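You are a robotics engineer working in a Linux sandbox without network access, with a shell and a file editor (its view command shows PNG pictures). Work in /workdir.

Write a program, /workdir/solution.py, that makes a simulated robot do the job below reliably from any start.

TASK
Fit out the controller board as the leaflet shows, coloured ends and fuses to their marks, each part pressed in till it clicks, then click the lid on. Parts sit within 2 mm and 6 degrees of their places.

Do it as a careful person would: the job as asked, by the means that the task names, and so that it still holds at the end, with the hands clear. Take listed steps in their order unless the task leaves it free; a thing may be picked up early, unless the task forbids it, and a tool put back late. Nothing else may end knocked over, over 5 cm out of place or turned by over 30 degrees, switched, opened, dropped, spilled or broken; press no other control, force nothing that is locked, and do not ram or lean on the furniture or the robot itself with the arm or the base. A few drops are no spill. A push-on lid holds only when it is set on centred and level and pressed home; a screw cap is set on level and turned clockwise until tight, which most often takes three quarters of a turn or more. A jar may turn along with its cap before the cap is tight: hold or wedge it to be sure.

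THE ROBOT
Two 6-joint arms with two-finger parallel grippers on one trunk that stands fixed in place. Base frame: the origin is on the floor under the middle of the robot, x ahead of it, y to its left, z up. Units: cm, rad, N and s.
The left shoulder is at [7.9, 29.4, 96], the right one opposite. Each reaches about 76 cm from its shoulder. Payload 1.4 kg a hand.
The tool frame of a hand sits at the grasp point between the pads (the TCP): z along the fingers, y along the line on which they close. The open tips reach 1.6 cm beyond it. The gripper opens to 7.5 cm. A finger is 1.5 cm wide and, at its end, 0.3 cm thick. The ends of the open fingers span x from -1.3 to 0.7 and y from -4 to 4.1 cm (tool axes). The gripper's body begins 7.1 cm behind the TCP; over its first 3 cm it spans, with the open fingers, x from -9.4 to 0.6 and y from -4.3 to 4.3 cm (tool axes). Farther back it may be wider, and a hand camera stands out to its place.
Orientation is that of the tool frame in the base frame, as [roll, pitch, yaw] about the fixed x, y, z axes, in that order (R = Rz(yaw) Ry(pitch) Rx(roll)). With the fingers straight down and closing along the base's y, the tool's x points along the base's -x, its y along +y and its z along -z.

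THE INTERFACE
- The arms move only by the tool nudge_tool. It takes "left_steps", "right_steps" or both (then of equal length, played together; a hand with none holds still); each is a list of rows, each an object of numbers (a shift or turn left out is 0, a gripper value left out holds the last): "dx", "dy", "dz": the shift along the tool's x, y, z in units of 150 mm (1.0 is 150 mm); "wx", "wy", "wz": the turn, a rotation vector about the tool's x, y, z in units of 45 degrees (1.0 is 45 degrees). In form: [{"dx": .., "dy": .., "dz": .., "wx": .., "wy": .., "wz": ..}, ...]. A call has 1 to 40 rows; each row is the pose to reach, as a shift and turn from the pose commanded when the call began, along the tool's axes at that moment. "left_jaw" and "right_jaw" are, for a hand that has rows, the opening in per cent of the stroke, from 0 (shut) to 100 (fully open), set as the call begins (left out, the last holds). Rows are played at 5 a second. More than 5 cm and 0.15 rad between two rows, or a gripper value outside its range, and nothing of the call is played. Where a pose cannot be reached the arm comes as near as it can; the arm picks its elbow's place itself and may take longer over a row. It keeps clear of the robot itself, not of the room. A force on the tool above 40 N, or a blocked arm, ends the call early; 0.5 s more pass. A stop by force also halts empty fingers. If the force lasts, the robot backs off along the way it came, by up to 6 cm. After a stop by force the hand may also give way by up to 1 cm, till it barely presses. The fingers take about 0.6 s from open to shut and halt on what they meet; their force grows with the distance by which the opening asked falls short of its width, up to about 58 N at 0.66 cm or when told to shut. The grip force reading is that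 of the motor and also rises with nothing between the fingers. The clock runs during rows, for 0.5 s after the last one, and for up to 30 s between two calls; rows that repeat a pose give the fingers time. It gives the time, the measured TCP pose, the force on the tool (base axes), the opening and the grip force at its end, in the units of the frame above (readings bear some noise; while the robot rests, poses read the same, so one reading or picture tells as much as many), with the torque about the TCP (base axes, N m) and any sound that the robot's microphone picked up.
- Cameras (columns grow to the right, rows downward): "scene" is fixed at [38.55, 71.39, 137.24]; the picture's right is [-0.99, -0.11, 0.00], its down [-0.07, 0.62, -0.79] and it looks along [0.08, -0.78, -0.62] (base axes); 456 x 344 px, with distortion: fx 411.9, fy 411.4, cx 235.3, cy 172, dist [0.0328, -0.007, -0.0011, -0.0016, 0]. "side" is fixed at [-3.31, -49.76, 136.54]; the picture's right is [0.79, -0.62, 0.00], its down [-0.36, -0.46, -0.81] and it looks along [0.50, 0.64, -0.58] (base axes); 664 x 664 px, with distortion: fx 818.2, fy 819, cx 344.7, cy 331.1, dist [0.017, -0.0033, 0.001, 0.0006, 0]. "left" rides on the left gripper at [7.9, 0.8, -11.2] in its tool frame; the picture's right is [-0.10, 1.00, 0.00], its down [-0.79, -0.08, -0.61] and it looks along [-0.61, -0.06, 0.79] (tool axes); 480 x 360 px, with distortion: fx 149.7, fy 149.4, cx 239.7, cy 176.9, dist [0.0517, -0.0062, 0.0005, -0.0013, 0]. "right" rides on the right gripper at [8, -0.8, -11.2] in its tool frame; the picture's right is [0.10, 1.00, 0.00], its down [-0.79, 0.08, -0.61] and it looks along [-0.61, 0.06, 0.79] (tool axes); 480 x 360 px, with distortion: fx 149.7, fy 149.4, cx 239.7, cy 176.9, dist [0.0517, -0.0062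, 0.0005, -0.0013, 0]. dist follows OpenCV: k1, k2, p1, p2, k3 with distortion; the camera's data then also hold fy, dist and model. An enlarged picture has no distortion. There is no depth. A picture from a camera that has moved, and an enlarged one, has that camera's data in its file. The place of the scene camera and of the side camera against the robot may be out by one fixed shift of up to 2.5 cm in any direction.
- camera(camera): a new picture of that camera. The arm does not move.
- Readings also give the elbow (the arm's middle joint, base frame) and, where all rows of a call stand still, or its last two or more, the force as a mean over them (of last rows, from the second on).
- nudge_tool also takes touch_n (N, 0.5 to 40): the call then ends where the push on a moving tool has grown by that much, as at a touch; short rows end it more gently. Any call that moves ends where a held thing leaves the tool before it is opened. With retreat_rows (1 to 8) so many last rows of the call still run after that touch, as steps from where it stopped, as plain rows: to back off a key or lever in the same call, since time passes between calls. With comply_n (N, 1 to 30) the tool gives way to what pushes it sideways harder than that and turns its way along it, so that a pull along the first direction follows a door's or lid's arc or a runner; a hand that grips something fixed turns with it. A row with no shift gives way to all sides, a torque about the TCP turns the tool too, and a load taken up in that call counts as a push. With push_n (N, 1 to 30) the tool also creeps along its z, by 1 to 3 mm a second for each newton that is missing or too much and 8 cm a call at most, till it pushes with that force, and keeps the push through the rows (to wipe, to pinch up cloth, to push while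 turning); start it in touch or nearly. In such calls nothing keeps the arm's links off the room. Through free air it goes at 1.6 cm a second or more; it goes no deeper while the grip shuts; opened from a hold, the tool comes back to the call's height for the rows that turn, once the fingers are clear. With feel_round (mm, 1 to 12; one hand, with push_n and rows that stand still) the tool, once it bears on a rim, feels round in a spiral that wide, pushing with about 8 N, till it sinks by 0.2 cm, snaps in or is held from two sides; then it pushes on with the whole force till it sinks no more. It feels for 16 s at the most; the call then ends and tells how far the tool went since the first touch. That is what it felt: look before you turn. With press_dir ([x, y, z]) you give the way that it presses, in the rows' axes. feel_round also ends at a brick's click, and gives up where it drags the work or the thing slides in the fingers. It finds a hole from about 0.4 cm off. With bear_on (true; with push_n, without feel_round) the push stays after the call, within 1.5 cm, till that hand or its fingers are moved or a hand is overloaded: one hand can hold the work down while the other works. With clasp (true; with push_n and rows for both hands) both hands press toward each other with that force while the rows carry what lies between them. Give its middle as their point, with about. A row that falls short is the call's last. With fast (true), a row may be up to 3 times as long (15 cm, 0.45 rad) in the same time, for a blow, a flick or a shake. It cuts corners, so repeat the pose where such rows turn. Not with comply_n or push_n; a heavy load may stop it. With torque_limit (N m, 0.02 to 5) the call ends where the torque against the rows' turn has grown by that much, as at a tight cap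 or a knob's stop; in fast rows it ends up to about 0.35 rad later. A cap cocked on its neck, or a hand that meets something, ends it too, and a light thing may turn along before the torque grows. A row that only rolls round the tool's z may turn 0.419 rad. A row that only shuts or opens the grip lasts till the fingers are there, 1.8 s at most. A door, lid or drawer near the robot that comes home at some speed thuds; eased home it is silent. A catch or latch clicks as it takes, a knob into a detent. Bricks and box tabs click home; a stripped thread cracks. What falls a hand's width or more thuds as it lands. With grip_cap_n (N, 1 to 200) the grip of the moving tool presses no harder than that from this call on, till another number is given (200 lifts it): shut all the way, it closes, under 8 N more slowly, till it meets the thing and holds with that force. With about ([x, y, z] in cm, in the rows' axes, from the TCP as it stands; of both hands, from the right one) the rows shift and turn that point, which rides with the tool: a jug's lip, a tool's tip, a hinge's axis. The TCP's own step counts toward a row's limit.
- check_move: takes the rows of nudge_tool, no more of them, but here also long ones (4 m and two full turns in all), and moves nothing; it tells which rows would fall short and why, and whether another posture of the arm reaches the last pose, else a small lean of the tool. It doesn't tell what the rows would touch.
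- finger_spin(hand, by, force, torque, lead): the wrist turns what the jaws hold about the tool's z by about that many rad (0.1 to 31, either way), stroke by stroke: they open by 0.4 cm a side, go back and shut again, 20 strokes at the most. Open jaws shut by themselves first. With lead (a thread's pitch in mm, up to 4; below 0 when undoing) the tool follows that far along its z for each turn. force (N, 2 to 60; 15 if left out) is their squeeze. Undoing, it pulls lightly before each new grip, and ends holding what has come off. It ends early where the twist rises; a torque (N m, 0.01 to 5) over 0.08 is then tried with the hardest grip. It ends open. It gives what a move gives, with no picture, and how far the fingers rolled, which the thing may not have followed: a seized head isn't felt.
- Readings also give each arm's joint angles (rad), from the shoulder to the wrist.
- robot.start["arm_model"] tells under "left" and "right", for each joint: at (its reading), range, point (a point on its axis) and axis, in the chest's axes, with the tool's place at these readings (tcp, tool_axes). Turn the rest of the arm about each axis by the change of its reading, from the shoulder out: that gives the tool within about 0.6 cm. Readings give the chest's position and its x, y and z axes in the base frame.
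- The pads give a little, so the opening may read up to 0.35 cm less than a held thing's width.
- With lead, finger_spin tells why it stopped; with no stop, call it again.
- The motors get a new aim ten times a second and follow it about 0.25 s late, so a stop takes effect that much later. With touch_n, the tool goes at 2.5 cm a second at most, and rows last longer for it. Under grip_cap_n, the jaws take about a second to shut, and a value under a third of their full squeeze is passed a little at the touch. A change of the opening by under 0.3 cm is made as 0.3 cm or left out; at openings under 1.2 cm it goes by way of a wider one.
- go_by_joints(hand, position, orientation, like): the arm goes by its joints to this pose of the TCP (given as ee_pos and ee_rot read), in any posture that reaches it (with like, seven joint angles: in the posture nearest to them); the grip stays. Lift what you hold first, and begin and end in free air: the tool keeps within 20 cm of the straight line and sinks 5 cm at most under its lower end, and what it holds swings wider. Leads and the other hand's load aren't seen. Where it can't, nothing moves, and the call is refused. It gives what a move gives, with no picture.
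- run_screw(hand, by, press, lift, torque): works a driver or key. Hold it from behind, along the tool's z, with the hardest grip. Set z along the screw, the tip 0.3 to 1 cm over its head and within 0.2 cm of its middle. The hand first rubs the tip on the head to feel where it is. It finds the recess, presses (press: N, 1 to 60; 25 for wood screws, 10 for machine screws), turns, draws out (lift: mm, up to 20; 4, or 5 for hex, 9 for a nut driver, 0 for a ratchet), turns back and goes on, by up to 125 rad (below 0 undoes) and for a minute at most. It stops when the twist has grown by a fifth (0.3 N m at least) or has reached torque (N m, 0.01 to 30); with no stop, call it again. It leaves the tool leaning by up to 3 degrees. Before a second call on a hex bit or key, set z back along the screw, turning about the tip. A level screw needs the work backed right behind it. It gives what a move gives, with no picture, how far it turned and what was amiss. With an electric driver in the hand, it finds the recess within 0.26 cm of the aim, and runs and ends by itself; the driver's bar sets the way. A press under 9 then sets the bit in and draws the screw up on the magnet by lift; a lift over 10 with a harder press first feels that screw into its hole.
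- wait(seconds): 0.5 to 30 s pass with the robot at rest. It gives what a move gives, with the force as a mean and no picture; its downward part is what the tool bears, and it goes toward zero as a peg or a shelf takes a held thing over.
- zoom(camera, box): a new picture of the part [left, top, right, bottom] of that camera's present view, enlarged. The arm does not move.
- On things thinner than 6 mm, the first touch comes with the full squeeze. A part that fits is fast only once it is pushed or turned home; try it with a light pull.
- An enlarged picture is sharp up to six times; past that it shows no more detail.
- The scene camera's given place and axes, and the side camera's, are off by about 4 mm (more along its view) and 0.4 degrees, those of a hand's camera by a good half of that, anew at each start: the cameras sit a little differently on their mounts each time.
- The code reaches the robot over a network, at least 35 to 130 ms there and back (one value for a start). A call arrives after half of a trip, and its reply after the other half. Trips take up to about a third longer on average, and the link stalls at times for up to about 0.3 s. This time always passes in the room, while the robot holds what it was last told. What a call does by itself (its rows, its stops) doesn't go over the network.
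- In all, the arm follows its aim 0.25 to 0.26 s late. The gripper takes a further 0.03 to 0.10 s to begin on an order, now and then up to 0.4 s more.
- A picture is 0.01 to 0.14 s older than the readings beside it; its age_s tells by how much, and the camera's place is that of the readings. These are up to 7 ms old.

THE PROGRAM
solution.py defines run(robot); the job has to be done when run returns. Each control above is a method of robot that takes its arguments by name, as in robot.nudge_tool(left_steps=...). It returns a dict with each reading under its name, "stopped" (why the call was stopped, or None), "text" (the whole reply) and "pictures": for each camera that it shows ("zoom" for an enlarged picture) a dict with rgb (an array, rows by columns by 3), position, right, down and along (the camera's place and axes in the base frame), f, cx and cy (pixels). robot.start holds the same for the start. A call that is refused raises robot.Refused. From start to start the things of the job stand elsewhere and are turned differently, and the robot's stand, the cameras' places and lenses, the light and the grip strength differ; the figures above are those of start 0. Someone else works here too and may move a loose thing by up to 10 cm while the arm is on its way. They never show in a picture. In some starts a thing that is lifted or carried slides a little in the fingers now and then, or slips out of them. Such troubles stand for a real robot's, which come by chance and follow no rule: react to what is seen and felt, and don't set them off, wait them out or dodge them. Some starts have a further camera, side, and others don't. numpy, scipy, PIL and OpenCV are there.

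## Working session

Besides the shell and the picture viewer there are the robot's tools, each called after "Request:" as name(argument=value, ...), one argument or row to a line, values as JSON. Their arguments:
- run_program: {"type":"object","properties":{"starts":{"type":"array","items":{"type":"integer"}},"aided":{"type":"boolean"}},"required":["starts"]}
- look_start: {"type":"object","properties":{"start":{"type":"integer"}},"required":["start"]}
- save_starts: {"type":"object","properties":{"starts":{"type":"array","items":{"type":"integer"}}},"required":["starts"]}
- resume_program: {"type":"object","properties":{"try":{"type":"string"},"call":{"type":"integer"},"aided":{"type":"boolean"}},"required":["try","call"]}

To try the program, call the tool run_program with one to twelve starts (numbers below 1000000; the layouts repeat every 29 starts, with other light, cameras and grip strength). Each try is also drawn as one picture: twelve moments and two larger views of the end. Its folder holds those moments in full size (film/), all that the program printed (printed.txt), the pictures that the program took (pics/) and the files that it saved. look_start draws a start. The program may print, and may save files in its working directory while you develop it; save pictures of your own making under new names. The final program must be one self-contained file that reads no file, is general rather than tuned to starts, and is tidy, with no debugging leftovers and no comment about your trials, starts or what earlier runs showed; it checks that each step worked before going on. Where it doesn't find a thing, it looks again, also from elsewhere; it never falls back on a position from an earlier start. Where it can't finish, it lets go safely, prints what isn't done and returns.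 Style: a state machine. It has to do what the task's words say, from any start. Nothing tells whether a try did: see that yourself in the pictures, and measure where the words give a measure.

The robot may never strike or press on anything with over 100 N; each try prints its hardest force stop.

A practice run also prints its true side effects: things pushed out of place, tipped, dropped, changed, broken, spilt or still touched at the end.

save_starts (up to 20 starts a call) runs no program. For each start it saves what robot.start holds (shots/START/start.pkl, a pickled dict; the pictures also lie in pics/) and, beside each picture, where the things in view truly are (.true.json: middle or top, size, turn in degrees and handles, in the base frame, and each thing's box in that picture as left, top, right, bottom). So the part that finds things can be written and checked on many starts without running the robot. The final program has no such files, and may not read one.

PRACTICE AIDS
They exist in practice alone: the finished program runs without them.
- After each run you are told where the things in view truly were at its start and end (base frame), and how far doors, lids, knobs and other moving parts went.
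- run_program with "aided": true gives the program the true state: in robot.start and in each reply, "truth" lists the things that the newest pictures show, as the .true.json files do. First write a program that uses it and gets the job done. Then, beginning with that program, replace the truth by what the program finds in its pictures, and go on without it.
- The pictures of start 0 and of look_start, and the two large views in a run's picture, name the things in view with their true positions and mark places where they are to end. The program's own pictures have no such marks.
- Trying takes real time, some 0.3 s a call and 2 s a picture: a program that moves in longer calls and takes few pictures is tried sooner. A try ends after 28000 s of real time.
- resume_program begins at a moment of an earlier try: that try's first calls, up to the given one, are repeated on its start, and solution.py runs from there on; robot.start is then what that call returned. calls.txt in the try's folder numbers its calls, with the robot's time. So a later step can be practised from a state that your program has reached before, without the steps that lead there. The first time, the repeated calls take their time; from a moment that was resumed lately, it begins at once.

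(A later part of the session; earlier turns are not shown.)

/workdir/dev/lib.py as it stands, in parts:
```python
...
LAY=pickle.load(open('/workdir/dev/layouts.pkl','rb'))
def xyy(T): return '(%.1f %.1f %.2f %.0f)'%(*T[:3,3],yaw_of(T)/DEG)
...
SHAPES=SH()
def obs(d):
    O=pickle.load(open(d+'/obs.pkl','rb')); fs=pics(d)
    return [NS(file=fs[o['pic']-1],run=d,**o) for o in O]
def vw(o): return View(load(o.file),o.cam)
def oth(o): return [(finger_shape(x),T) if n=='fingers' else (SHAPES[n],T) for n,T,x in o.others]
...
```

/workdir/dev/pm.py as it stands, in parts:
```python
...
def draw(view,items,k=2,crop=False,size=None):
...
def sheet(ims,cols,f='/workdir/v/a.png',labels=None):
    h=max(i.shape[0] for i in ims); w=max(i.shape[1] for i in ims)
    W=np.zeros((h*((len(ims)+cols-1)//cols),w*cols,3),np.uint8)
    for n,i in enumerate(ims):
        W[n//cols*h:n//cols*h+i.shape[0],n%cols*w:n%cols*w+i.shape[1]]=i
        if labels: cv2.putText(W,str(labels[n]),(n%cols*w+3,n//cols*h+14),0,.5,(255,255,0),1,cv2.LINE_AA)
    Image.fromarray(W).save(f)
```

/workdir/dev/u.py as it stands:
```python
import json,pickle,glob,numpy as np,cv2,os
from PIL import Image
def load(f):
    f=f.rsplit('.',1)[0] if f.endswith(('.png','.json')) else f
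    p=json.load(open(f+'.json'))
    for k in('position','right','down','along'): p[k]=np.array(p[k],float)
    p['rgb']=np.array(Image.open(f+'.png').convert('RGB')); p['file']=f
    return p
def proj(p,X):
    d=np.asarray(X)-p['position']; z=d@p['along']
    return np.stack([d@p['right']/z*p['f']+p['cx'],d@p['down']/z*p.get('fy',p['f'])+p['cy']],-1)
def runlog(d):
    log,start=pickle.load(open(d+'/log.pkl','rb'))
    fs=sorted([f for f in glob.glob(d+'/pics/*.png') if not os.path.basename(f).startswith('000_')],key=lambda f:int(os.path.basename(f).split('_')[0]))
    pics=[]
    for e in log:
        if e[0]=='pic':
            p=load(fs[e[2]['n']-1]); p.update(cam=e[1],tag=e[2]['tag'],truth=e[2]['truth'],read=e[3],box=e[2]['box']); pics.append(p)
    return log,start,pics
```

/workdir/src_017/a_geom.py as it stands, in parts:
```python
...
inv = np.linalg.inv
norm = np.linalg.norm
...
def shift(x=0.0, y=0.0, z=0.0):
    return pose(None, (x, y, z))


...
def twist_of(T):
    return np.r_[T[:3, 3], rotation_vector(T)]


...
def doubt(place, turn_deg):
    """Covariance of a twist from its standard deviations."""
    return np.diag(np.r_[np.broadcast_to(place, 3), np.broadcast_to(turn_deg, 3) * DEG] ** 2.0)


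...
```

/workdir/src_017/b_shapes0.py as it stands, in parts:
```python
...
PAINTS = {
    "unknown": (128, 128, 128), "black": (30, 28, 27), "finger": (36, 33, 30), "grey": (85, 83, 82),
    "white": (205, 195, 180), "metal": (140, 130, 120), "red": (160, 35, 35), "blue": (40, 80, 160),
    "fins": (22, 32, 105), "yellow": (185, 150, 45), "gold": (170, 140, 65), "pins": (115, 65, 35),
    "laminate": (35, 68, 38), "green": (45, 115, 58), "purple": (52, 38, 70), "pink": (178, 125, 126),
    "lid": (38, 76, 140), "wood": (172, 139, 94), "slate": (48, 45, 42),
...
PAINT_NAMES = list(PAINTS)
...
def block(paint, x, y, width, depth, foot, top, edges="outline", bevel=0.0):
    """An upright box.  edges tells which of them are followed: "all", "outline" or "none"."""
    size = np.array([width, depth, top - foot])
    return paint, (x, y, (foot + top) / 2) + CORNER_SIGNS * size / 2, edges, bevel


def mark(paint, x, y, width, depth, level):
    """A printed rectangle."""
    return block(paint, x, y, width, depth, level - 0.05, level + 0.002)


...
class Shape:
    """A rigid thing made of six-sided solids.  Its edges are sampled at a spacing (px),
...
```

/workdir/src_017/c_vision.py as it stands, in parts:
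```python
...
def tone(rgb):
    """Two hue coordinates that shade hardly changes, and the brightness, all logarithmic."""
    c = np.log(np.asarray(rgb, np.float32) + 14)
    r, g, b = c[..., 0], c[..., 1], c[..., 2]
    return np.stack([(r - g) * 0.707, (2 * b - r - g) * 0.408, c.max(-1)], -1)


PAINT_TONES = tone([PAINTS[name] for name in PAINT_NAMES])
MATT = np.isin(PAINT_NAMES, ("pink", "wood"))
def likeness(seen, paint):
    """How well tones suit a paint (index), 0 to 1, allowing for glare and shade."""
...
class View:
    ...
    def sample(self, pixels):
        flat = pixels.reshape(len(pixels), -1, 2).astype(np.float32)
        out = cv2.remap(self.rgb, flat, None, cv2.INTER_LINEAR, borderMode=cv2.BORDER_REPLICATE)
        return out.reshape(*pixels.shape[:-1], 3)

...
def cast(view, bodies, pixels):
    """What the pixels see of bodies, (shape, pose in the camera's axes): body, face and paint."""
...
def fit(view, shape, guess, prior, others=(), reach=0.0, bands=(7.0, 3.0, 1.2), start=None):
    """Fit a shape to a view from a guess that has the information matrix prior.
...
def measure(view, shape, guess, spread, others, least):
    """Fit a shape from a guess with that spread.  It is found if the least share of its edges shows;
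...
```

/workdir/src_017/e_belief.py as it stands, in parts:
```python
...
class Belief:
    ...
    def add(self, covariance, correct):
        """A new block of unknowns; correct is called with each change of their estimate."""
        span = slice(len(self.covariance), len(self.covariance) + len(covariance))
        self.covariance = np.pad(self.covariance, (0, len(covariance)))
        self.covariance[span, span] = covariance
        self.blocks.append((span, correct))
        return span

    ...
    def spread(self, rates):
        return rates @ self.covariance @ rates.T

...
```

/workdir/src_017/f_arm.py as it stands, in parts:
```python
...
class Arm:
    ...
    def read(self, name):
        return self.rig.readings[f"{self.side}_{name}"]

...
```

View /workdir/v/a.png

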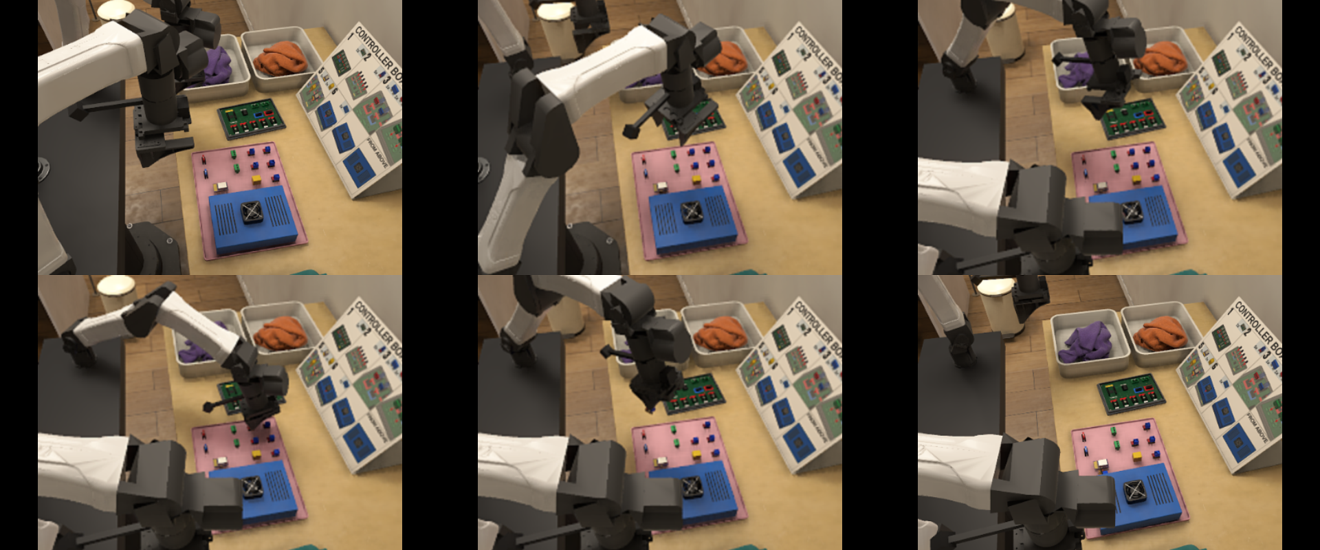

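```bash
cd /workdir && cat > v/t60.py <<'E'
exec(open('/workdir/dev/lib.py').read())
d='runs/020_start78'
O=obs(d)
print(type(LAY), LAY[20] if 20 in LAY else list(LAY)[:3])
for o in O:
    if o.pic in (7,8,10,11,12,13,14,15,17,30,33,35,37,67,116):
        s='p%d %s %s '%(o.pic,o.side,o.name)+xyy(o.cam@o.after)
        for n,T,x in o.others:
            if n in('lid','tray'): s+=' %s %s'%(n,xyy(o.cam@T))
        print(s)
E
python3 v/t60.py; grep -n "def draw" -A25 dev/pm.py | head -70
```

```text
<class 'dict'> [{'name': 'controller board', 'centre': [55.5, 17.1, 75.0], 'size': [19.8, 13.8, 1.9], 'yaw': -175.0, 'tilt': 0, 'foot_top_z': [74.0, 75.9], 'box': [308, 388, 566, 604], 'c': [55.5, 17.1, 75.0]}, {'name': 'motor driver', 'centre': [56.8, 2.6, 75.6], 'size': [1.5, 2.0, 2.4], 'yaw': -91.0, 'tilt': 0, 'foot_top_z': [74.4, 76.8], 'box': [331, 368, 356, 396], 'c': [56.8, 2.6, 75.6]}, {'name': 'motor driver', 'centre': [56.7, -2.4, 75.6], 'size': [1.5, 2.0, 2.4], 'yaw': -91.0, 'tilt': 0, 'foot_top_z': [74.4, 76.8], 'box': [308, 336, 332, 364], 'c': [56.7, -2.4, 75.6]}, {'name': 'motor driver', 'centre': [56.6, -7.4, 75.6], 'size': [1.5, 2.0, 2.4], 'yaw': -91.0, 'tilt': 0, 'foot_top_z': [74.4, 76.8], 'box': [286, 307, 310, 333], 'c': [56.6, -7.4, 75.6]}, {'name': 'motor driver', 'centre': [52.0, 2.8, 75.6], 'size': [1.5, 2.0, 2.4], 'yaw': -91.0, 'tilt': 0, 'foot_top_z': [74.4, 76.8], 'box': [371, 350, 396, 377], 'c': [52.0, 2.8, 75.6]}, {'name': 'motor driver', 'centre': [51.9, -2.2, 75.6], 'size': [1.5, 2.0, 2.4], 'yaw': -91.0, 'tilt': 0, 'foot_top_z': [74.4, 76.8], 'box': [347, 319, 371, 346], 'c': [51.9, -2.2, 75.6]}, {'name': 'red blade fuse', 'centre': [37.8, 3.1, 75.4], 'size': [1.9, 0.5, 1.9], 'yaw': -91.0, 'tilt': 0, 'foot_top_z': [74.5, 76.4], 'box': [487, 301,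 502, 320], 'c': [37.8, 3.1, 75.4]}, {'name': 'blue blade fuse', 'centre': [37.7, -1.9, 75.4], 'size': [1.9, 0.5, 1.9], 'yaw': -91.0, 'tilt': 0, 'foot_top_z': [74.5, 76.4], 'box': [460, 274, 475, 293], 'c': [37.7, -1.9, 75.4]}, {'name': 'terminal block', 'centre': [46.7, 2.9, 75.4], 'size': [2.1, 1.4, 2.1], 'yaw': -91.0, 'tilt': 0, 'foot_top_z': [74.4, 76.5], 'box': [415, 329, 438, 357], 'c': [46.7, 2.9, 75.4]}, {'name': 'terminal block', 'centre': [46.6, -2.1, 75.4], 'size': [2.1, 1.4, 2.1], 'yaw': -91.0, 'tilt': 0, 'foot_top_z': [74.4, 76.5], 'box': [390, 299, 411, 327], 'c': [46.6, -2.1, 75.4]}, {'name': 'plug-in relay', 'centre': [51.1, -7.2, 75.8], 'size': [1.8, 2.3, 2.8], 'yaw': -91.0, 'tilt': 0, 'foot_top_z': [74.4, 77.2], 'box': [328, 282, 354, 314], 'c': [51.1, -7.2, 75.8]}, {'name': 'radio module', 'centre': [41.0, -7.0, 75.3], 'size': [2.6, 4.0, 1.8], 'yaw': -91.0, 'tilt': 0, 'foot_top_z': [74.4, 76.2], 'box': [396, 258, 438, 287], 'c': [41.0, -7.0, 75.3]}, {'name': 'fan lid', 'centre': [46.8, -18.1, 77.5], 'size': [19.7, 13.7, 6.3], 'yaw': -1.0, 'tilt': 0, 'foot_top_z': [74.4, 80.7], 'box': [222, 157, 425, 304], 'c': [46.8, -18.1, 77.5]}, {'name': 'antistatic tray', 'centre': [47.0, -9.8, 74.6], 'size': [32.5, 26.0, 1.1], 'yaw': -91.0, 'tilt': 0, 'foot_top_z': [74.0, 75.1], 'box': [201, 170, 536, 425], 'c': [47.0, -9.8, 74.6]}, {'name': 'purple t-shirt', 'centre': [45.8, 40.9, 77.9], 'corners': [[41.1, 48.9, 75.9], [34.0, 40.0, 75.5], [46.4, 30.0, 74.6], [53.7, 46.1, 78.9]], 'top_z': 83.8, 'own_corners': [[49.0, 45.0, 74.5], [46.5, 40.1, 74.5], [34.6, 39.8, 74.5], [41.9, 43.4, 74.5]], 'lies_open': 0.16, 'neck': [43.4, 41.7, 81.3], 'box': [598, 529, 693, 680], 'c': [45.8, 40.9, 77.9]}, {'name': 'laundry basket', 'centre': [45.8, 42.0, 77.5], 'size': [28.0, 24.5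, 7.0], 'yaw': -90.0, 'tilt': 0, 'foot_top_z': [74.0, 81.0], 'box': [505, 435, 693, 680], 'c': [45.8, 42.0, 77.5]}]
p7 right lid (49.4 -18.1 74.96 -2)
p8 right lid (49.9 -18.0 75.51 -1)
p10 right tray (49.8 -10.0 75.09 90) lid (50.0 -17.9 75.30 -1)
p11 right tray (49.4 -9.7 74.99 89) lid (50.0 -17.7 75.27 -1)
p12 right tray (49.5 -9.0 74.86 89) lid (50.1 -17.7 75.26 -1)
p13 right board (57.3 18.4 75.55 -175) tray (49.3 -9.5 74.94 89) lid (50.1 -17.7 75.34 -1)
p14 left tray (47.3 -10.2 74.82 90) lid (50.8 -17.9 75.28 -0)
p15 left board (55.9 16.9 74.63 -175) tray (47.5 -10.1 74.94 89) lid (50.7 -17.9 75.35 -1)
p17 left radio module (41.4 -7.1 75.61 -90) tray (47.5 -9.9 75.03 90) lid (50.7 -17.7 75.44 -0)
p30 left motor driver (52.4 2.8 75.53 -91) tray (47.5 -10.0 74.97 89) lid (50.9 -17.9 75.38 -1)
p33 left motor driver (52.3 2.6 75.22 -91) tray (47.6 -9.9 74.81 89) lid (50.9 -17.9 75.23 -1)
p35 left motor driver (37.9 -11.3 79.56 179) tray (47.6 -9.9 74.79 89) lid (50.9 -17.9 75.20 -1)
p35 left motor driver (37.9 -11.3 79.56 179) tray (47.6 -9.9 74.79 89) lid (50.9 -17.9 75.20 -1)
p37 left radio module (41.9 -7.2 75.34 -90) tray (47.6 -9.9 74.79 89) lid (50.9 -17.9 75.20 -1)
p67 left motor driver (38.8 -11.5 78.74 179) tray (47.7 -10.0 74.64 89) lid (51.2 -18.0 75.06 -1)
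p67 left motor driver (38.8 -11.5 78.74 179) tray (47.7 -10.0 74.64 89) lid (51.2 -18.0 75.06 -1)
p116 left motor driver (38.9 -11.9 78.38 179) tray (47.7 -10.1 74.53 89) lid (51.3 -18.1 74.94 -1)
p116 left motor driver (38.9 -11.9 78.38 179) tray (47.7 -10.1 74.53 89) lid (51.3 -18.1 74.94 -1)
60:def draw(view,items,k=2,crop=False,size=None):
61-    im=cv2.resize(np.clip(view.rgb,0,255).astype(np.uint8),None,fx=k,fy=k,interpolation=cv2.INTER_CUBIC); A=[]
62-    for shape,T,others in items:
63-        e=Edges(view,shape,T,others,shape.spacing)
64-        if not len(e.at): continue
65-        o,m=e.search(view,3); ok=(m*(abs(o)<1.3)).max(1)>.12; A.append(e.at)
66-        for a,g in zip(e.at,ok): cv2.circle(im,tuple(int(x*16) for x in (a+.5)*k-.5),16,(0,255,255) if g else (255,0,255),-1,cv2.LINE_AA,4)
67-    if crop and A:
68-        A=np.concatenate(A)*k; c=(A.min(0)+A.max(0))/2; r=int((A.max(0)-A.min(0)).max()*.6)
69-        im=cv2.getRectSubPix(im,(2*r,2*r),tuple(map(float,c)))
70-    if size: im=cv2.resize(im,(size,im.shape[0]*size//im.shape[1]),interpolation=cv2.INTER_AREA)
71-    return im
72-def sheet(ims,cols,f='/workdir/v/a.png',labels=None):
73-    h=max(i.shape[0] for i in ims); w=max(i.shape[1] for i in ims)
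74-    W=np.zeros((h*((len(ims)+cols-1)//cols),w*cols,3),np.uint8)
75-    for n,i in enumerate(ims):
76-        W[n//cols*h:n//cols*h+i.shape[0],n%cols*w:n%cols*w+i.shape[1]]=i
77-        if labels: cv2.putText(W,str(labels[n]),(n%cols*w+3,n//cols*h+14),0,.5,(255,255,0),1,cv2.LINE_AA)
78-    Image.fromarray(W).save(f)
```

```bash
cd /workdir && cat > v/t61.py <<'E'
exec(open('/workdir/dev/lib.py').read())
d=sys.argv[1]
O=obs(d); ims=[];L=[]
for o in O:
    if o.pic in map(int,sys.argv[2:]):
        v=vw(o)
        ims+= [draw(v,[(SHAPES[o.name],o.guess,oth(o))],k=1,size=420),draw(v,[(SHAPES[o.name],o.T,oth(o))],k=1,size=420)]; L+=['%d guess'%o.pic,'%d fit %.2f'%(o.pic,o.share)]
sheet(ims,4,labels=L)
E
python3 v/t61.py runs/020_start78 7 8 10 11
```

```text
(no output)
```

View /workdir/v/a.png

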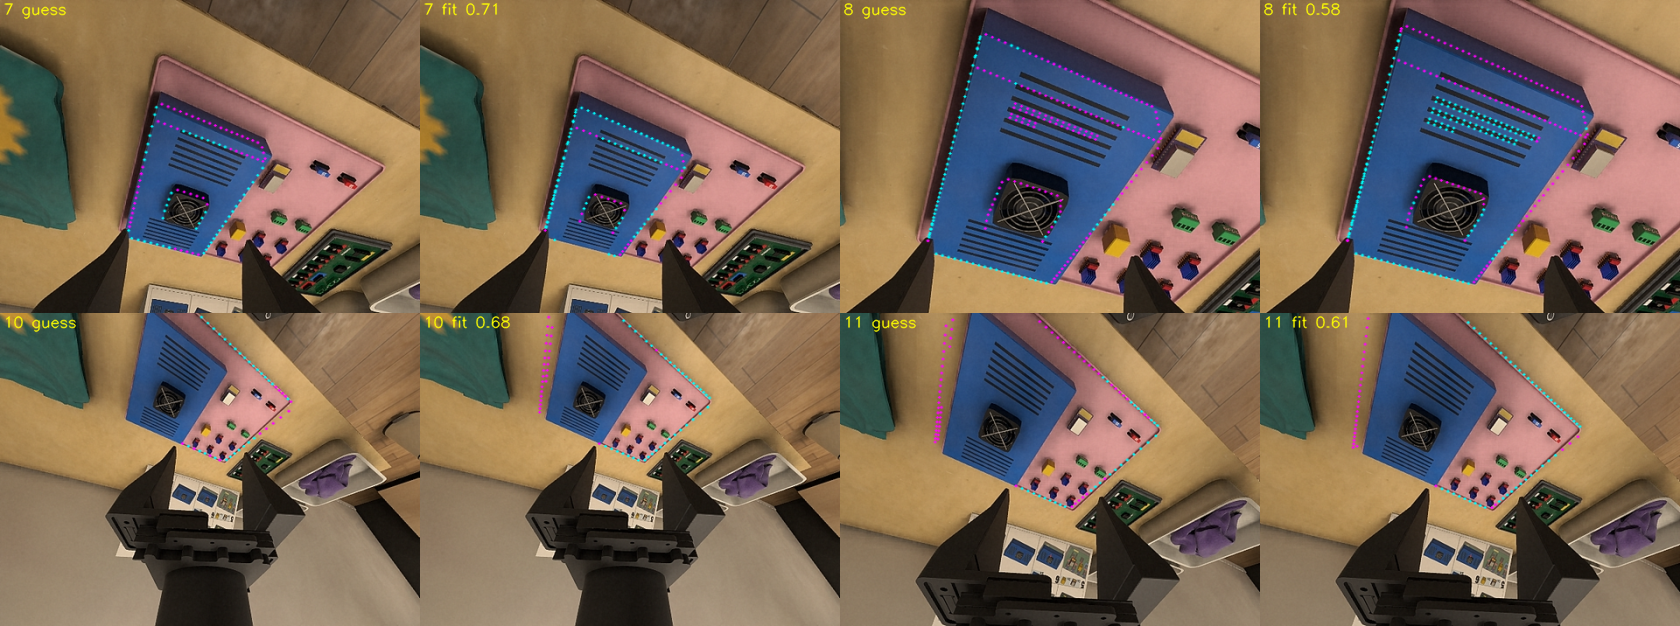

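```bash
cd /workdir && cat > v/t62.py <<'E'
exec(open('/workdir/dev/lib.py').read())
for d in sorted(glob.glob('runs/01[567]_*')+glob.glob('runs/02*')):
    if not os.path.exists(d+'/obs.pkl'): continue
    O=obs(d); n=int(d.split('start')[1]); L={t['name']:t for t in LAY[n%29]}
    first=next((o for o in O if o.state=='approach'),None)
    if first is None: continue
    s=d[5:]+' '
    for nm,k in (('board','controller board'),('lid','fan lid'),('tray','antistatic tray')):
        T=[first.cam@T for a,T,x in first.others if a==nm][0]
        sh=' '.join('%.2f'%o.share for o in O if o.name==nm and o.state=='survey' and o.pic<first.pic)
        if k in L: s+='| %s %s %s '%(nm,(T[:2,3]-L[k]['c'][:2]).round(1),sh)
    print(s)
E
python3 v/t62.py
```

```text
015_start33 | board [ 0.3 -0. ] 0.92 0.85 0.59 0.94 | lid [0.3 0.2] 0.89 0.75 | tray [ 0.5 -0.3] 0.72 0.71 0.98 0.94 
015_start35 | board [-0.5  0.8] 0.89 0.76 0.69 0.92 | lid [-0.   0.2] 0.51 0.66 0.81 | tray [-0.2  0.5] 0.95 0.97 0.95 0.99 
015_start38 | board [ 0.1 -0.1] 0.88 0.86 0.73 0.91 | lid [ 0.  -0.4] 0.77 0.72 | tray [ 0.1 -0.2] 0.95 0.95 0.93 1.00 
015_start40 | board [-0.3  0.5] 0.97 0.94 0.68 0.89 | lid [-0.3  0.5] 0.74 0.69 | tray [0.1 0.3] 0.94 0.94 0.80 1.00 
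015_start49 | board [0.6 0.1] 0.95 0.89 0.67 0.94 | lid [ 0.6 -0. ] 0.52 0.89 0.75 | tray [ 0.5 -0. ] 0.90 0.95 0.98 1.00 
015_start51 | board [0.3 0.4] 0.92 0.90 0.73 0.86 | lid [0.3 0.2] 0.88 0.66 
015_start52 | board [ 0.  -0.1] 0.89 0.85 0.82 0.89 | lid [-0.2  0.1] 0.83 0.84 | tray [-0.  -0.3] 0.73 0.69 0.98 0.99 
015_start54 | board [0.2 0.1] 0.07 0.84 0.78 0.68 0.97 | lid [ 0.3 -0.1] 0.91 0.65 | tray [ 0.6 -0.2] 0.90 0.94 1.00 1.00 
016_start29 | board [-0.2  0.2] 0.89 0.85 0.64 0.96 | lid [-0.2  0. ] 0.42 0.42 0.42 0.47 0.63 0.81 | tray [ 0.1 -0.2] 0.79 0.70 0.84 0.98 
016_start34 | board [0.4 0.1] 0.95 0.90 0.75 0.88 | lid [ 0.4 -0.1] 0.75 0.83 | tray [ 0.7 -0.2] 0.84 0.74 0.95 0.96 
016_start39 | board [ 0.3 -0.1] 0.88 0.86 0.64 0.92 | lid [ 0.5 -0.2] 0.52 0.53 0.43 0.50 0.61 0.84 | tray [ 0.4 -0.2] 0.95 0.94 0.98 1.00 
016_start40 | board [-0.2  0.5] 0.97 0.94 0.70 0.87 | lid [-0.   0.2] 0.52 0.82 0.87 | tray [0.4 0.2] 0.95 0.93 0.81 0.99 
017_start58 | board [-0.2  0.1] 0.85 0.88 0.87 0.91 | lid [-0.1  0. ] 0.82 0.84 | tray [ 0.1 -0.2] 0.95 0.95 0.72 0.98 
017_start59 | board [ 0.2 -0.3] 0.86 0.78 0.82 0.84 | lid [ 0.1 -0.2] 0.75 0.79 
017_start60 | board [0.3 0.1] 0.84 0.87 0.93 0.94 | lid [3.9 0.4] 0.68 0.46 0.72 0.60 
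017_start61 | board [-0.6 -0.4] 0.80 0.86 0.87 0.89 | lid [-0.7 -0.3] 0.76 0.78 | tray [-0.6 -0.6] 0.96 0.93 0.95 0.93 
017_start62 | board [-0.  -0.1] 0.88 0.78 0.86 0.89 | lid [0.1 0. ] 0.72 0.79 | tray [ 0.  -0.3] 0.71 0.73 0.96 0.94 
017_start63 | board [ 0.1 -0.1] 0.83 0.86 0.92 0.93 | lid [0.2 0. ] 0.76 0.80 | tray [ 0.2 -0.3] 0.95 0.94 0.93 0.97 
017_start64 | board [-0.7  0.4] 0.03 0.82 0.93 0.85 0.95 | lid [-0.2  0.6] 0.76 0.77 | tray [-0.   0.2] 0.79 0.75 0.93 0.99 
017_start65 | board [-0.5 -0.1] 0.84 0.91 0.84 0.91 | lid [-0.7  0.1] 0.79 0.78 | tray [-0.5 -0.3] 0.74 0.74 1.00 1.00 
017_start66 | board [ 0.3 -0.1] 0.80 0.84 0.85 0.88 | lid [ 0.3 -0.1] 0.73 0.77 | tray [ 0.2 -0.4] 0.93 0.92 0.98 0.99 
017_start68 | board [ 0.1 -0.4] 0.89 0.91 0.82 0.91 | lid [ 0.1 -0.2] 0.77 0.79 | tray [ 0.3 -0.5] 0.80 0.71 0.95 1.00 
017_start69 | board [-0.2  0.2] 0.89 0.89 0.86 0.87 | lid [-0.2  0.5] 0.93 0.94 | tray [0.2 0.1] 0.95 0.96 0.82 0.99 
017_start74 | board [ 1.  -0.1] 0.93 0.93 0.77 0.85 | lid [4.7 0.3] 0.68 0.63 | tray [ 0.8 -0.3] 0.82 0.89 0.95 0.96 
020_start103 | board [ 0.9 -0.1] 0.94 0.95 0.78 0.84 | lid [4.6 0.3] 0.65 0.61 | tray [ 0.8 -0.3] 0.90 0.85 0.93 0.96 
020_start73 | board [ 0.3 -0.1] 0.78 0.92 0.83 0.89 | lid [3.9 0.2] 0.55 0.61 
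020_start75 | board [ 0.5 -0.4] 0.93 0.88 0.87 0.93 | lid [ 0.4 -0.3] 0.74 0.77 | tray [ 0.3 -0.5] 0.80 0.74 0.98 1.00 
020_start78 | board [0.4 0. ] 0.95 0.86 0.82 0.93 | lid [4.1 0.2] 0.71 0.58 | tray [ 0.5 -0.2] 0.68 0.61 0.95 0.93 
020_start80 | board [0.1 0.4] 0.81 0.92 0.87 0.87 | lid [0.2 0.5] 0.75 0.79 
020_start81 | board [ 0.1 -0.3] 0.71 0.89 0.82 0.87 | lid [-0.3 -0. ] 0.74 0.78 | tray [-0.1 -0.4] 0.82 0.72 0.98 1.00 
020_start83 | board [ 0.5 -0.1] 0.87 0.86 0.84 0.97 | lid [0.5 0. ] 0.80 0.84 | tray [ 0.6 -0.2] 0.92 0.93 0.97 1.00 
020_start87 | board [-0.2 -0.1] 0.86 0.86 0.83 0.90 | lid [-0.3 -0. ] 0.76 0.81 | tray [-0.1 -0.3] 0.95 0.92 0.72 0.98 
020_start88 | board [ 0.1 -0.3] 0.83 0.78 0.82 0.84 | lid [ 0.1 -0.2] 0.74 0.80 
020_start92 | board [ 0.4 -0.2] 0.84 0.86 0.89 0.96 | lid [ 0.4 -0.2] 0.75 0.85 | tray [ 0.3 -0.3] 0.95 0.92 0.98 0.95 
020_start97 | board [ 0.2 -0.3] 0.85 0.88 0.84 0.92 | lid [ 0.2 -0.3] 0.77 0.75 | tray [ 0.2 -0.3] 0.84 0.94 1.00 1.00 
020_start98 | board [-0.1  0.3] 0.87 0.89 0.80 0.87 | lid [-0.2  0.5] 0.91 0.91 | tray [0.2 0.1] 0.97 0.96 0.82 1.00 
```

```bash
cd /workdir && cat > v/t63.py <<'E'
exec(open('/workdir/dev/lib.py').read())
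for d in sorted(glob.glob('runs/017_*')+glob.glob('runs/02*')):
    O=obs(d); seen=set(); s=d[5:]
    for o in O:
        if o.state!='survey' or o.name in seen: continue
        seen.add(o.name); v=vw(o); sh=SHAPES[o.name]; ot=oth(o)
        prior=inv(o.spread+doubt(.03,.1)); reach=.25+2.5*np.sqrt(np.linalg.eigvalsh(o.spread[:3,:3])[-1])
        sight=o.guess[:3,3]/norm(o.guess[:3,3]); r=o.guess[:3,:3].T@sight; dep=np.sqrt(r@o.spread[:3,:3]@r)
        s+=' | %s d%.1f '%(o.name,dep)
        for k in (-3,-2,-1,0,1,2):
            f=fit(v,sh,o.guess,prior,ot,reach,(7,4,2,1.2),shift(*sight*k*dep)@o.guess)
            s+=' %.2f/%+.1f'%(f.share,norm(f.T[:3,3])-norm(o.guess[:3,3]))
    print(s)
E
python3 v/t63.py
```

```text
017_start58 | board d2.2  0.28/-6.7 0.41/-1.7 0.85/-0.2 0.85/-0.2 0.85/-0.2 0.85/-0.2 | lid d1.9  0.47/+3.1 0.22/-1.3 0.20/-0.5 0.82/+1.0 0.82/+1.0 0.45/+2.9 | tray d1.0  0.95/+0.2 0.95/+0.2 0.95/+0.2 0.95/+0.2 0.95/+0.2 0.95/+0.2
017_start59 | board d2.1  0.86/-0.1 0.86/-0.1 0.85/-0.1 0.86/-0.1 0.85/-0.1 0.44/+1.2 | lid d1.9  0.31/-2.2 0.76/+0.3 0.74/+0.3 0.74/+0.3 0.74/+0.3 0.57/+2.7 | tray d1.0  0.73/-0.1 0.69/-0.0 0.72/-0.1 0.70/-0.1 0.69/-0.1 0.78/+0.0
017_start60 | board d2.1  0.28/-3.0 0.84/-1.0 0.84/-1.0 0.84/-1.0 0.84/-1.0 0.84/-1.0 | lid d2.0  0.57/+0.5 0.70/-1.7 0.68/-0.7 0.68/-0.7 0.54/+0.5 0.57/+0.5 | tray d1.0  0.82/-0.1 0.86/-0.2 0.79/-0.2 0.86/-0.2 0.84/-0.2 0.87/-0.1
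017_start61 | board d2.1  0.13/-7.2 0.20/-0.4 0.81/+0.2 0.80/+0.2 0.80/+0.2 0.81/+0.2 | lid d1.8  0.76/+2.0 0.74/+2.0 0.76/+2.0 0.61/+2.0 0.76/+2.0 0.76/+2.0 | tray d1.0  0.67/+0.4 0.94/+0.5 0.96/+0.5 0.96/+0.5 0.96/+0.5 0.96/+0.5
017_start62 | board d2.2  0.34/-2.3 0.88/-1.0 0.88/-1.0 0.88/-1.0 0.88/-1.0 0.33/+1.7 | lid d1.8  0.72/+0.8 0.72/+0.8 0.36/-0.6 0.72/+0.8 0.72/+0.8 0.56/+2.4 | tray d1.0  0.65/+0.1 0.71/-0.1 0.72/-0.0 0.65/+0.1 0.67/+0.3 0.65/+0.3
017_start63 | board d2.2  0.25/-2.9 0.43/-2.1 0.83/-0.6 0.83/-0.6 0.83/-0.6 0.38/+1.1 | lid d1.9  0.76/+0.1 0.76/+0.1 0.76/+0.1 0.76/+0.1 0.57/+1.8 0.54/+2.3 | tray d1.0  0.95/+0.4 0.67/+0.3 0.95/+0.4 0.65/-0.4 0.95/+0.4 0.95/+0.4
017_start64 | board d2.2  0.07/-0.6 0.06/-0.7 0.07/-0.1 0.03/-1.9 0.03/-0.0 0.03/+1.0 | lid d1.8  0.42/+4.5 0.35/-0.8 0.36/+0.2 0.76/+1.3 0.76/+1.3 0.76/+1.3 | tray d1.1  0.66/+0.2 0.66/+0.2 0.66/+0.2 0.79/-0.0 0.66/+0.2 0.66/+0.2
017_start65 | board d2.1  0.35/-5.4 0.30/-4.3 0.84/+0.9 0.84/+0.9 0.84/+0.9 0.84/+0.9 | lid d1.8  0.31/-4.7 0.25/-0.8 0.33/-0.6 0.79/+2.1 0.76/+2.1 0.76/+2.1 | tray d1.0  0.74/-0.1 0.74/-0.1 0.74/-0.1 0.74/-0.1 0.74/-0.1 0.74/-0.1
017_start66 | board d2.2  0.24/-5.1 0.80/-1.4 0.80/-1.4 0.80/-1.4 0.80/-1.4 0.80/-1.4 | lid d1.9  0.51/+2.3 0.40/-1.6 0.73/-0.1 0.73/-0.1 0.57/+0.8 0.54/+1.7 | tray d1.0  0.67/+0.2 0.93/+0.1 0.67/+0.2 0.93/+0.1 0.71/-0.3 0.67/+0.2
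017_start68 | board d2.2  0.42/-3.2 0.87/-2.0 0.87/-2.0 0.48/-0.8 0.48/-0.8 0.40/+0.7 | lid d1.9  0.32/-1.5 0.26/+0.3 0.77/+0.4 0.77/+0.4 0.77/+0.4 0.60/+2.4 | tray d1.0  0.67/+0.0 0.67/+0.0 0.74/-0.2 0.66/+0.2 0.66/+0.2 0.66/+0.2
017_start69 | board d2.1  0.37/-3.0 0.50/-1.7 0.88/-0.1 0.89/-0.1 0.88/-0.1 0.49/+1.5 | lid d1.9  0.41/+3.7 0.46/+2.1 0.92/+0.7 0.93/+0.7 0.93/+0.7 0.54/+3.3 | tray d1.0  0.95/+0.4 0.95/+0.4 0.95/+0.4 0.95/+0.4 0.95/+0.5 0.95/+0.5
017_start74 | board d2.2  0.28/-3.7 0.43/-2.8 0.93/-1.4 0.93/-1.4 0.50/-0.0 0.50/+0.0 | lid d1.9  0.43/-2.9 0.74/-1.8 0.67/-1.1 0.67/-1.1 0.48/+0.6 0.48/+0.6 | tray d1.0  0.79/-0.3 0.82/-0.3 0.79/-0.3 0.82/-0.3 0.82/-0.3 0.79/-0.3
020_start103 | board d2.2  0.32/-3.9 0.44/-2.8 0.94/-1.3 0.94/-1.3 0.49/+0.1 0.48/+0.1 | lid d1.9  0.40/-3.4 0.73/-1.9 0.65/-1.1 0.49/-0.7 0.46/-0.3 0.48/+0.5 | tray d1.0  0.85/-0.3 0.88/-0.3 0.90/-0.3 0.90/-0.3 0.90/-0.3 0.90/-0.3
020_start73 | board d2.1  0.78/+0.2 0.78/+0.2 0.79/+0.2 0.78/+0.2 0.79/+0.2 0.78/+0.2 | lid d1.9  0.50/+1.2 0.75/-1.0 0.75/-1.0 0.54/-0.1 0.49/+1.2 0.46/+1.7 | tray d1.0  0.80/-0.4 0.80/-0.2 0.80/-0.4 0.81/-0.3 0.80/-0.2 0.80/-0.4
020_start75 | board d2.1  0.36/-3.1 0.46/-1.9 0.93/-0.5 0.93/-0.5 0.93/-0.5 0.47/+1.2 | lid d1.9  0.56/+2.5 0.74/-0.4 0.74/-0.4 0.74/-0.4 0.58/+1.3 0.57/+2.0 | tray d1.0  0.73/-0.0 0.72/-0.1 0.67/+0.1 0.67/+0.0 0.72/-0.1 0.67/+0.0
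020_start78 | board d2.2  0.35/-3.9 0.47/-2.8 0.95/-1.4 0.95/-1.4 0.49/+0.2 0.36/+2.1 | lid d2.0  0.58/+1.9 0.73/-1.1 0.73/-1.1 0.66/-0.5 0.60/+1.2 0.54/+1.8 | tray d1.0  0.68/-0.8 0.66/-0.7 0.67/-0.8 0.66/-0.8 0.68/-0.8 0.62/-0.7
020_start80 | board d2.2  0.30/+0.0 0.82/+0.3 0.81/+0.3 0.81/+0.3 0.81/+0.3 0.81/+0.3 | lid d1.9  0.37/+2.6 0.53/+2.3 0.75/-0.3 0.75/-0.3 0.56/+1.7 0.53/+2.3 | tray d1.0  0.93/+0.3 0.93/+0.3 0.93/+0.3 0.93/+0.3 0.93/+0.3 0.93/+0.3
020_start81 | board d2.1  0.23/-6.0 0.23/-3.7 0.70/+0.5 0.70/+0.5 0.71/+0.5 0.71/+0.5 | lid d1.8  0.74/+1.4 0.28/-1.3 0.73/+1.4 0.74/+1.4 0.74/+1.4 0.54/+3.3 | tray d1.0  0.67/+0.3 0.67/+0.3 0.88/+0.3 0.67/+0.3 0.67/+0.3 0.86/+0.3
020_start83 | board d2.2  0.87/+0.0 0.87/+0.0 0.87/+0.0 0.87/+0.0 0.87/+0.0 0.44/+1.6 | lid d1.9  0.27/-2.3 0.43/+1.9 0.80/+0.1 0.80/+0.1 0.50/+1.4 0.47/+2.2 | tray d1.0  0.91/+0.5 0.92/+0.4 0.92/+0.4 0.92/+0.4 0.92/+0.4 0.94/+0.5
020_start87 | board d2.2  0.30/-3.0 0.41/-1.7 0.86/-0.2 0.86/-0.2 0.86/-0.2 0.32/+1.6 | lid d1.9  0.59/+3.0 0.22/-1.8 0.22/-0.9 0.76/+1.0 0.76/+1.0 0.54/+2.9 | tray d1.0  0.95/+0.4 0.95/+0.4 0.95/+0.4 0.95/+0.4 0.95/+0.4 0.95/+0.4
020_start88 | board d2.1  0.83/+0.0 0.83/+0.0 0.83/+0.0 0.83/+0.0 0.84/+0.0 0.83/+0.0 | lid d1.9  0.45/-3.1 0.42/-0.3 0.74/+0.3 0.74/+0.3 0.57/+1.0 0.46/+2.7 | tray d1.0  0.88/+0.2 0.86/+0.3 0.88/+0.2 0.88/+0.2 0.88/+0.2 0.88/+0.2
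020_start92 | board d2.2  0.35/-3.5 0.45/-2.3 0.84/-0.7 0.84/-0.7 0.84/-0.7 0.39/+1.0 | lid d1.9  0.75/+0.1 0.75/+0.1 0.75/+0.1 0.75/+0.1 0.59/+0.9 0.47/+2.7 | tray d1.0  0.95/+0.4 0.95/+0.4 0.95/+0.4 0.95/+0.4 0.95/+0.4 0.95/+0.4
020_start97 | board d2.2  0.45/-3.0 0.45/-3.0 0.86/-1.9 0.85/-1.9 0.50/-0.7 0.40/+0.8 | lid d1.9  0.36/-2.4 0.35/-1.2 0.77/+0.3 0.77/+0.3 0.77/+0.3 0.61/+2.8 | tray d1.0  0.74/-0.1 0.74/-0.1 0.85/+0.3 0.74/-0.1 0.74/-0.1 0.74/-0.1
020_start98 | board d2.1  0.34/-3.1 0.35/-3.1 0.87/-0.2 0.87/-0.2 0.87/-0.2 0.44/+1.5 | lid d2.0  0.46/+2.1 0.45/+3.2 0.91/+0.6 0.91/+0.6 0.91/+0.6 0.40/+2.7 | tray d1.0  0.95/+0.3 0.97/+0.3 0.97/+0.4 0.97/+0.3 0.95/+0.4 0.97/+0.3
```

```bash
cd /workdir && cat > v/t64.py <<'E'
exec(open('/workdir/dev/lib.py').read())
# colours of the lid's faces
rows=[]
for d in sorted(glob.glob('runs/017_*')+glob.glob('runs/02*')):
    O=obs(d); seen=set(); s=d[5:]
    for o in O[::-1]:
        if o.name!='lid' or o.share<.7 or o.state in seen or o.state not in('survey','align'): continue
        seen.add(o.state); v=vw(o); sh=SHAPES['lid']
        px=np.stack(np.meshgrid(np.arange(0,v.size[0],3),np.arange(0,v.size[1],3)),-1).reshape(-1,2).astype(float)
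        b,f,p=cast(v,[(sh,o.T)]+oth(o),px); c=v.sample(px[:30000]) if len(px)<30000 else np.concatenate([v.sample(px[i:i+30000]) for i in range(0,len(px),30000)])
        s+=' |'+o.state[:3]
        for k in range(6):
            m=(b==0)&(f==k)
            if m.sum()>100:
                col=np.median(c[m],0); s+=' %s%s %.2f'%('T' if k==5 else 's',col.astype(int),likeness(tone(col),PAINT_NAMES.index('lid'))); rows.append((k==5,*tone(col)))
    print(s)
R=np.array(rows)
for t in (0,1): print(t,R[R[:,0]==t,1:].mean(0),R[R[:,0]==t,1:].std(0))
print(tone(PAINTS['lid']),tone(PAINTS['fins']))
E
python3 v/t64.py
```

```text
017_start58 |ali s[22 36 57] 1.00 s[22 37 61] 0.99 T[ 26  58 103] 0.98 |sur s[31 35 60] 0.59 T[ 39  74 131] 1.00
017_start59 |ali s[19 31 47] 0.98 s[74 72 86] 0.08 T[ 36  73 122] 0.97 |sur s[51 52 79] 0.34 T[ 55  96 159] 1.00
017_start60 |ali s[91 86 91] 0.02 s[29 46 74] 0.99 T[ 40  79 132] 0.98 |sur s[ 46  74 121] 0.99 T[ 48  81 133] 1.00
017_start61 |sur s[32 37 61] 0.62 T[ 46  84 143] 1.00
017_start62 |ali s[64 66 83] 0.18 s[26 42 62] 1.00 T[ 39  75 122] 0.98 |sur s[52 51 74] 0.23 T[ 51  91 145] 0.99
017_start63 |ali s[38 49 68] 0.70 s[32 50 77] 1.00 T[ 38  78 133] 0.98 |sur s[47 49 75] 0.39 T[ 48  87 145] 1.00
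017_start64 |ali s[37 50 80] 0.91 s[31 45 65] 0.93 T[ 41  76 127] 1.00 |sur s[38 41 64] 0.45 T[ 48  83 138] 1.00
017_start65 |ali s[33 44 69] 0.88 s[30 44 64] 0.95 T[ 38  71 117] 0.99 |sur s[35 38 60] 0.47 T[ 45  75 123] 1.00
017_start66 |sur s[38 39 61] 0.36 T[ 43  78 130] 1.00
017_start68 |sur s[40 42 66] 0.41 T[ 50  86 141] 1.00
017_start69 |ali s[24 38 57] 0.99 s[37 52 76] 0.93 T[ 35  75 132] 0.98 |sur s[30 38 64] 0.80 T[ 46  85 148] 1.00
017_start74 |ali s[27 44 69] 1.00 s[43 55 86] 0.84 T[ 40  78 132] 0.99 |sur s[41 39 60] 0.22 T[ 45  78 132] 1.00
020_start103 |ali s[25 41 62] 1.00 s[41 54 80] 0.85 T[ 38  80 133] 0.95 |sur s[41 42 64] 0.34 T[ 45  80 130] 1.00
020_start73 |ali s[35 49 85] 0.88 s[24 39 59] 1.00 T[ 33  72 126] 0.97 |sur s[52 55 76] 0.32 s[68 62 87] 0.12 T[ 54  98 164] 1.00
020_start75 |ali s[23 35 52] 0.95 s[31 44 64] 0.91 T[ 33  68 113] 0.97 |sur s[40 41 62] 0.33 T[ 44  77 127] 1.00
020_start78 |sur s[ 51  81 125] 1.00 T[ 48  84 134] 1.00
020_start80 |ali s[33 44 63] 0.79 s[30 47 76] 0.99 T[ 36  74 126] 0.98 |sur s[46 50 78] 0.49 T[ 59 105 174] 1.00
020_start81 |ali s[37 48 76] 0.85 s[26 40 59] 0.98 T[ 39  79 133] 0.97 |sur s[40 41 64] 0.36 T[ 51  87 144] 1.00
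020_start83 |ali s[25 37 57] 0.96 s[33 50 78] 0.99 T[ 34  67 116] 1.00 |sur s[31 36 60] 0.63 T[ 41  78 134] 1.00
020_start87 |ali s[36 52 79] 0.98 s[36 53 81] 0.99 T[ 41  80 138] 0.99 |sur s[49 50 79] 0.37 T[ 61 102 168] 1.00
020_start88 |ali s[18 30 48] 1.00 s[71 69 86] 0.11 T[ 34  69 119] 0.99 |sur s[38 39 62] 0.37 T[ 41  74 127] 1.00
020_start92 |ali s[51 63 88] 0.68 s[ 43  65 100] 0.99 T[ 51  97 164] 0.99 |sur s[ 73  71 106] 0.26 T[ 69 119 195] 1.00
020_start97 |ali s[24 36 52] 0.92 s[48 58 83] 0.65 T[ 36  68 111] 0.99 |sur s[25 34 56] 0.88 T[ 47  85 138] 0.99
020_start98 |ali s[31 51 76] 1.00 s[49 68 97] 0.93 T[ 45  88 147] 0.98 |sur s[42 53 85] 0.82 T[ 64 117 192] 0.99
0 [-0.13  0.34  4.45] [0.1  0.09 0.17]
1 [-0.36  0.58  5.01] [0.03 0.03 0.12]
[-0.39  0.66  5.04] [-0.17  0.88  4.78]
```

```bash
cd /workdir && cat > v/t65.py <<'E'
import re
src=open('/workdir/dev/lib.py').read()
exec(src)
old=SHAPES['lid']
PAINTS['navy']=(35,43,68); PAINT_NAMES.append('navy'); PAINT_TONES=tone([PAINTS[n] for n in PAINT_NAMES]); MATT=np.isin(PAINT_NAMES,("pink","wood"))
vents = [mark("black", s * (4.5 + 0.8 * i), 0, 0.266, 8.02, 4.34) for s in (-1, 1) for i in range(6)]
new=Shape([block("navy", 0, 0, 19.74, 13.78, 0, 4.22, "all", 0.03), block("lid", 0, 0, 19.74, 13.78, 4.22,4.25,"outline",0.03),
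                  block("black", 0, 0, 5.0, 5.0, 4.25, 6.33, bevel=0.15), *vents], 7, 4.5)
S=collections.defaultdict(list)
for d in sorted(glob.glob('runs/017_*')+glob.glob('runs/02*')):
    O=obs(d); first=True; s=d[5:]
    for o in O:
        if o.name!='lid': continue
        v=vw(o); ot=oth(o)
        if first:
            first=False
            prior=inv(o.spread+doubt(.03,.1)); reach=.25+2.5*np.sqrt(np.linalg.eigvalsh(o.spread[:3,:3])[-1])
            sight=o.guess[:3,3]/norm(o.guess[:3,3]); r=o.guess[:3,:3].T@sight; dep=np.sqrt(r@o.spread[:3,:3]@r)
            for k in (-3,-2,-1,0,1,2):
                f=fit(v,new,o.guess,prior,ot,reach,(7,4,2,1.2),shift(*sight*k*dep)@o.guess)
                s+=' %.2f/%+.1f'%(f.share,norm(f.T[:3,3])-norm(o.guess[:3,3]))
        elif o.found:
            a,b=(measure(v,sh,o.guess,o.spread,ot,0) for sh in (old,new))
            S[o.state].append([a.share,b.share,a.count,b.count,*twist_of(inv(a.T)@b.T)[:3]])
    print(s)
for k,x in S.items():
    x=np.array(x); print(k,len(x),np.median(x,0),'min',x[:,:2].min(0),'sd',x[:,4:].std(0))
E
time python3 v/t65.py
```

```text
017_start58 0.95/+1.0 0.95/+1.0 0.95/+1.0 0.95/+1.0 0.95/+1.0 0.95/+1.0
017_start59 0.93/+0.2 0.93/+0.2 0.93/+0.2 0.93/+0.2 0.93/+0.2 0.93/+0.2
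017_start60 0.90/-2.4 0.90/-2.4 0.90/-2.4 0.64/+1.5 0.90/-2.4 0.90/-2.4
017_start61 0.43/-4.4 0.43/-4.4 0.93/+2.0 0.93/+2.0 0.93/+2.0 0.93/+2.0
017_start62 0.93/+0.7 0.93/+0.7 0.93/+0.7 0.93/+0.7 0.93/+0.7 0.50/+1.6
017_start63 0.96/+0.1 0.96/+0.1 0.96/+0.1 0.96/+0.1 0.50/+1.1 0.49/+1.9
017_start64 0.96/+1.2 0.96/+1.2 0.96/+1.2 0.96/+1.2 0.96/+1.2 0.96/+1.2
017_start65 0.53/-6.9 0.34/-0.3 0.39/-1.4 0.96/+2.0 0.96/+2.0 0.96/+2.0
017_start66 0.94/-0.2 0.94/-0.2 0.94/-0.2 0.94/-0.2 0.60/+1.6 0.57/+2.2
017_start68 0.40/+0.1 0.93/+0.3 0.93/+0.3 0.93/+0.3 0.93/+0.3 0.59/+1.2
017_start69 0.58/+2.9 0.54/+2.1 0.58/+2.9 0.93/+0.6 0.93/+0.6 0.52/+3.0
017_start74 0.94/-1.9 0.94/-1.9 0.94/-1.9 0.54/-1.2 0.53/-0.9 0.53/-0.9
020_start103 0.94/-2.0 0.94/-2.0 0.94/-2.0 0.55/-1.3 0.54/-1.1 0.57/+0.5
020_start73 0.93/-1.0 0.93/-1.0 0.93/-1.0 0.93/-1.0 0.58/+1.0 0.58/+1.0
020_start75 0.93/-0.5 0.93/-0.5 0.93/-0.5 0.93/-0.5 0.93/-0.5 0.46/+0.5
020_start78 0.91/-1.3 0.91/-1.3 0.91/-1.3 0.91/-1.3 0.64/+1.0 0.62/+0.9
020_start80 0.95/-0.3 0.95/-0.3 0.95/-0.3 0.95/-0.3 0.57/+1.5 0.55/+2.1
020_start81 0.95/+1.4 0.42/-1.1 0.41/-1.0 0.95/+1.4 0.95/+1.4 0.95/+1.4
020_start83 0.94/+0.1 0.93/+0.1 0.94/+0.1 0.94/+0.1 0.94/+0.1 0.56/+1.9
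020_start87 0.95/+1.0 0.95/+1.0 0.95/+1.0 0.95/+1.0 0.95/+1.0 0.59/+2.8
020_start88 0.93/+0.2 0.93/+0.2 0.93/+0.2 0.93/+0.2 0.93/+0.2 0.93/+0.2
020_start92 0.95/+0.1 0.95/+0.1 0.95/+0.1 0.95/+0.1 0.95/+0.1 0.47/+1.9
020_start97 0.37/-2.1 0.92/+0.2 0.92/+0.2 0.92/+0.2 0.92/+0.2 0.63/+2.0
020_start98 0.42/+1.5 0.94/+0.6 0.57/+2.9 0.94/+0.6 0.94/+0.6 0.49/+3.0
survey 37 [  0.79   0.9  184.   262.    -0.    -0.    -0.  ] min [0.58 0.51] sd [0.24 0.05 0.17]
approach 42 [  0.91   0.95 141.   203.     0.     0.     0.  ] min [0.62 0.76] sd [0.12 0.01 0.01]
straddle 148 [  0.91   0.95 196.   221.    -0.     0.     0.  ] min [0.57 0.63] sd [0. 0. 0.]
take 42 [  0.91   0.92 147.5  209.5   -0.    -0.     0.  ] min [0.7  0.71] sd [0.01 0.   0.01]
set_down 19 [  0.88   0.94 141.   213.     0.    -0.    -0.  ] min [0.75 0.74] sd [0. 0. 0.]
inspect 39 [  0.86   0.93 204.   296.     0.     0.    -0.  ] min [0.68 0.68] sd [0.02 0.03 0.01]
align 93 [  0.89   0.89 187.   249.    -0.    -0.     0.  ] min [0.63 0.71] sd [0.02 0.03 0.01]
press 110 [  0.88   0.9  166.   252.5   -0.    -0.01  -0.  ] min [0.58 0.71] sd [0.03 0.05 0.02]
real	1m48.801s
user	1m49.398s
sys	0m0.240s
```

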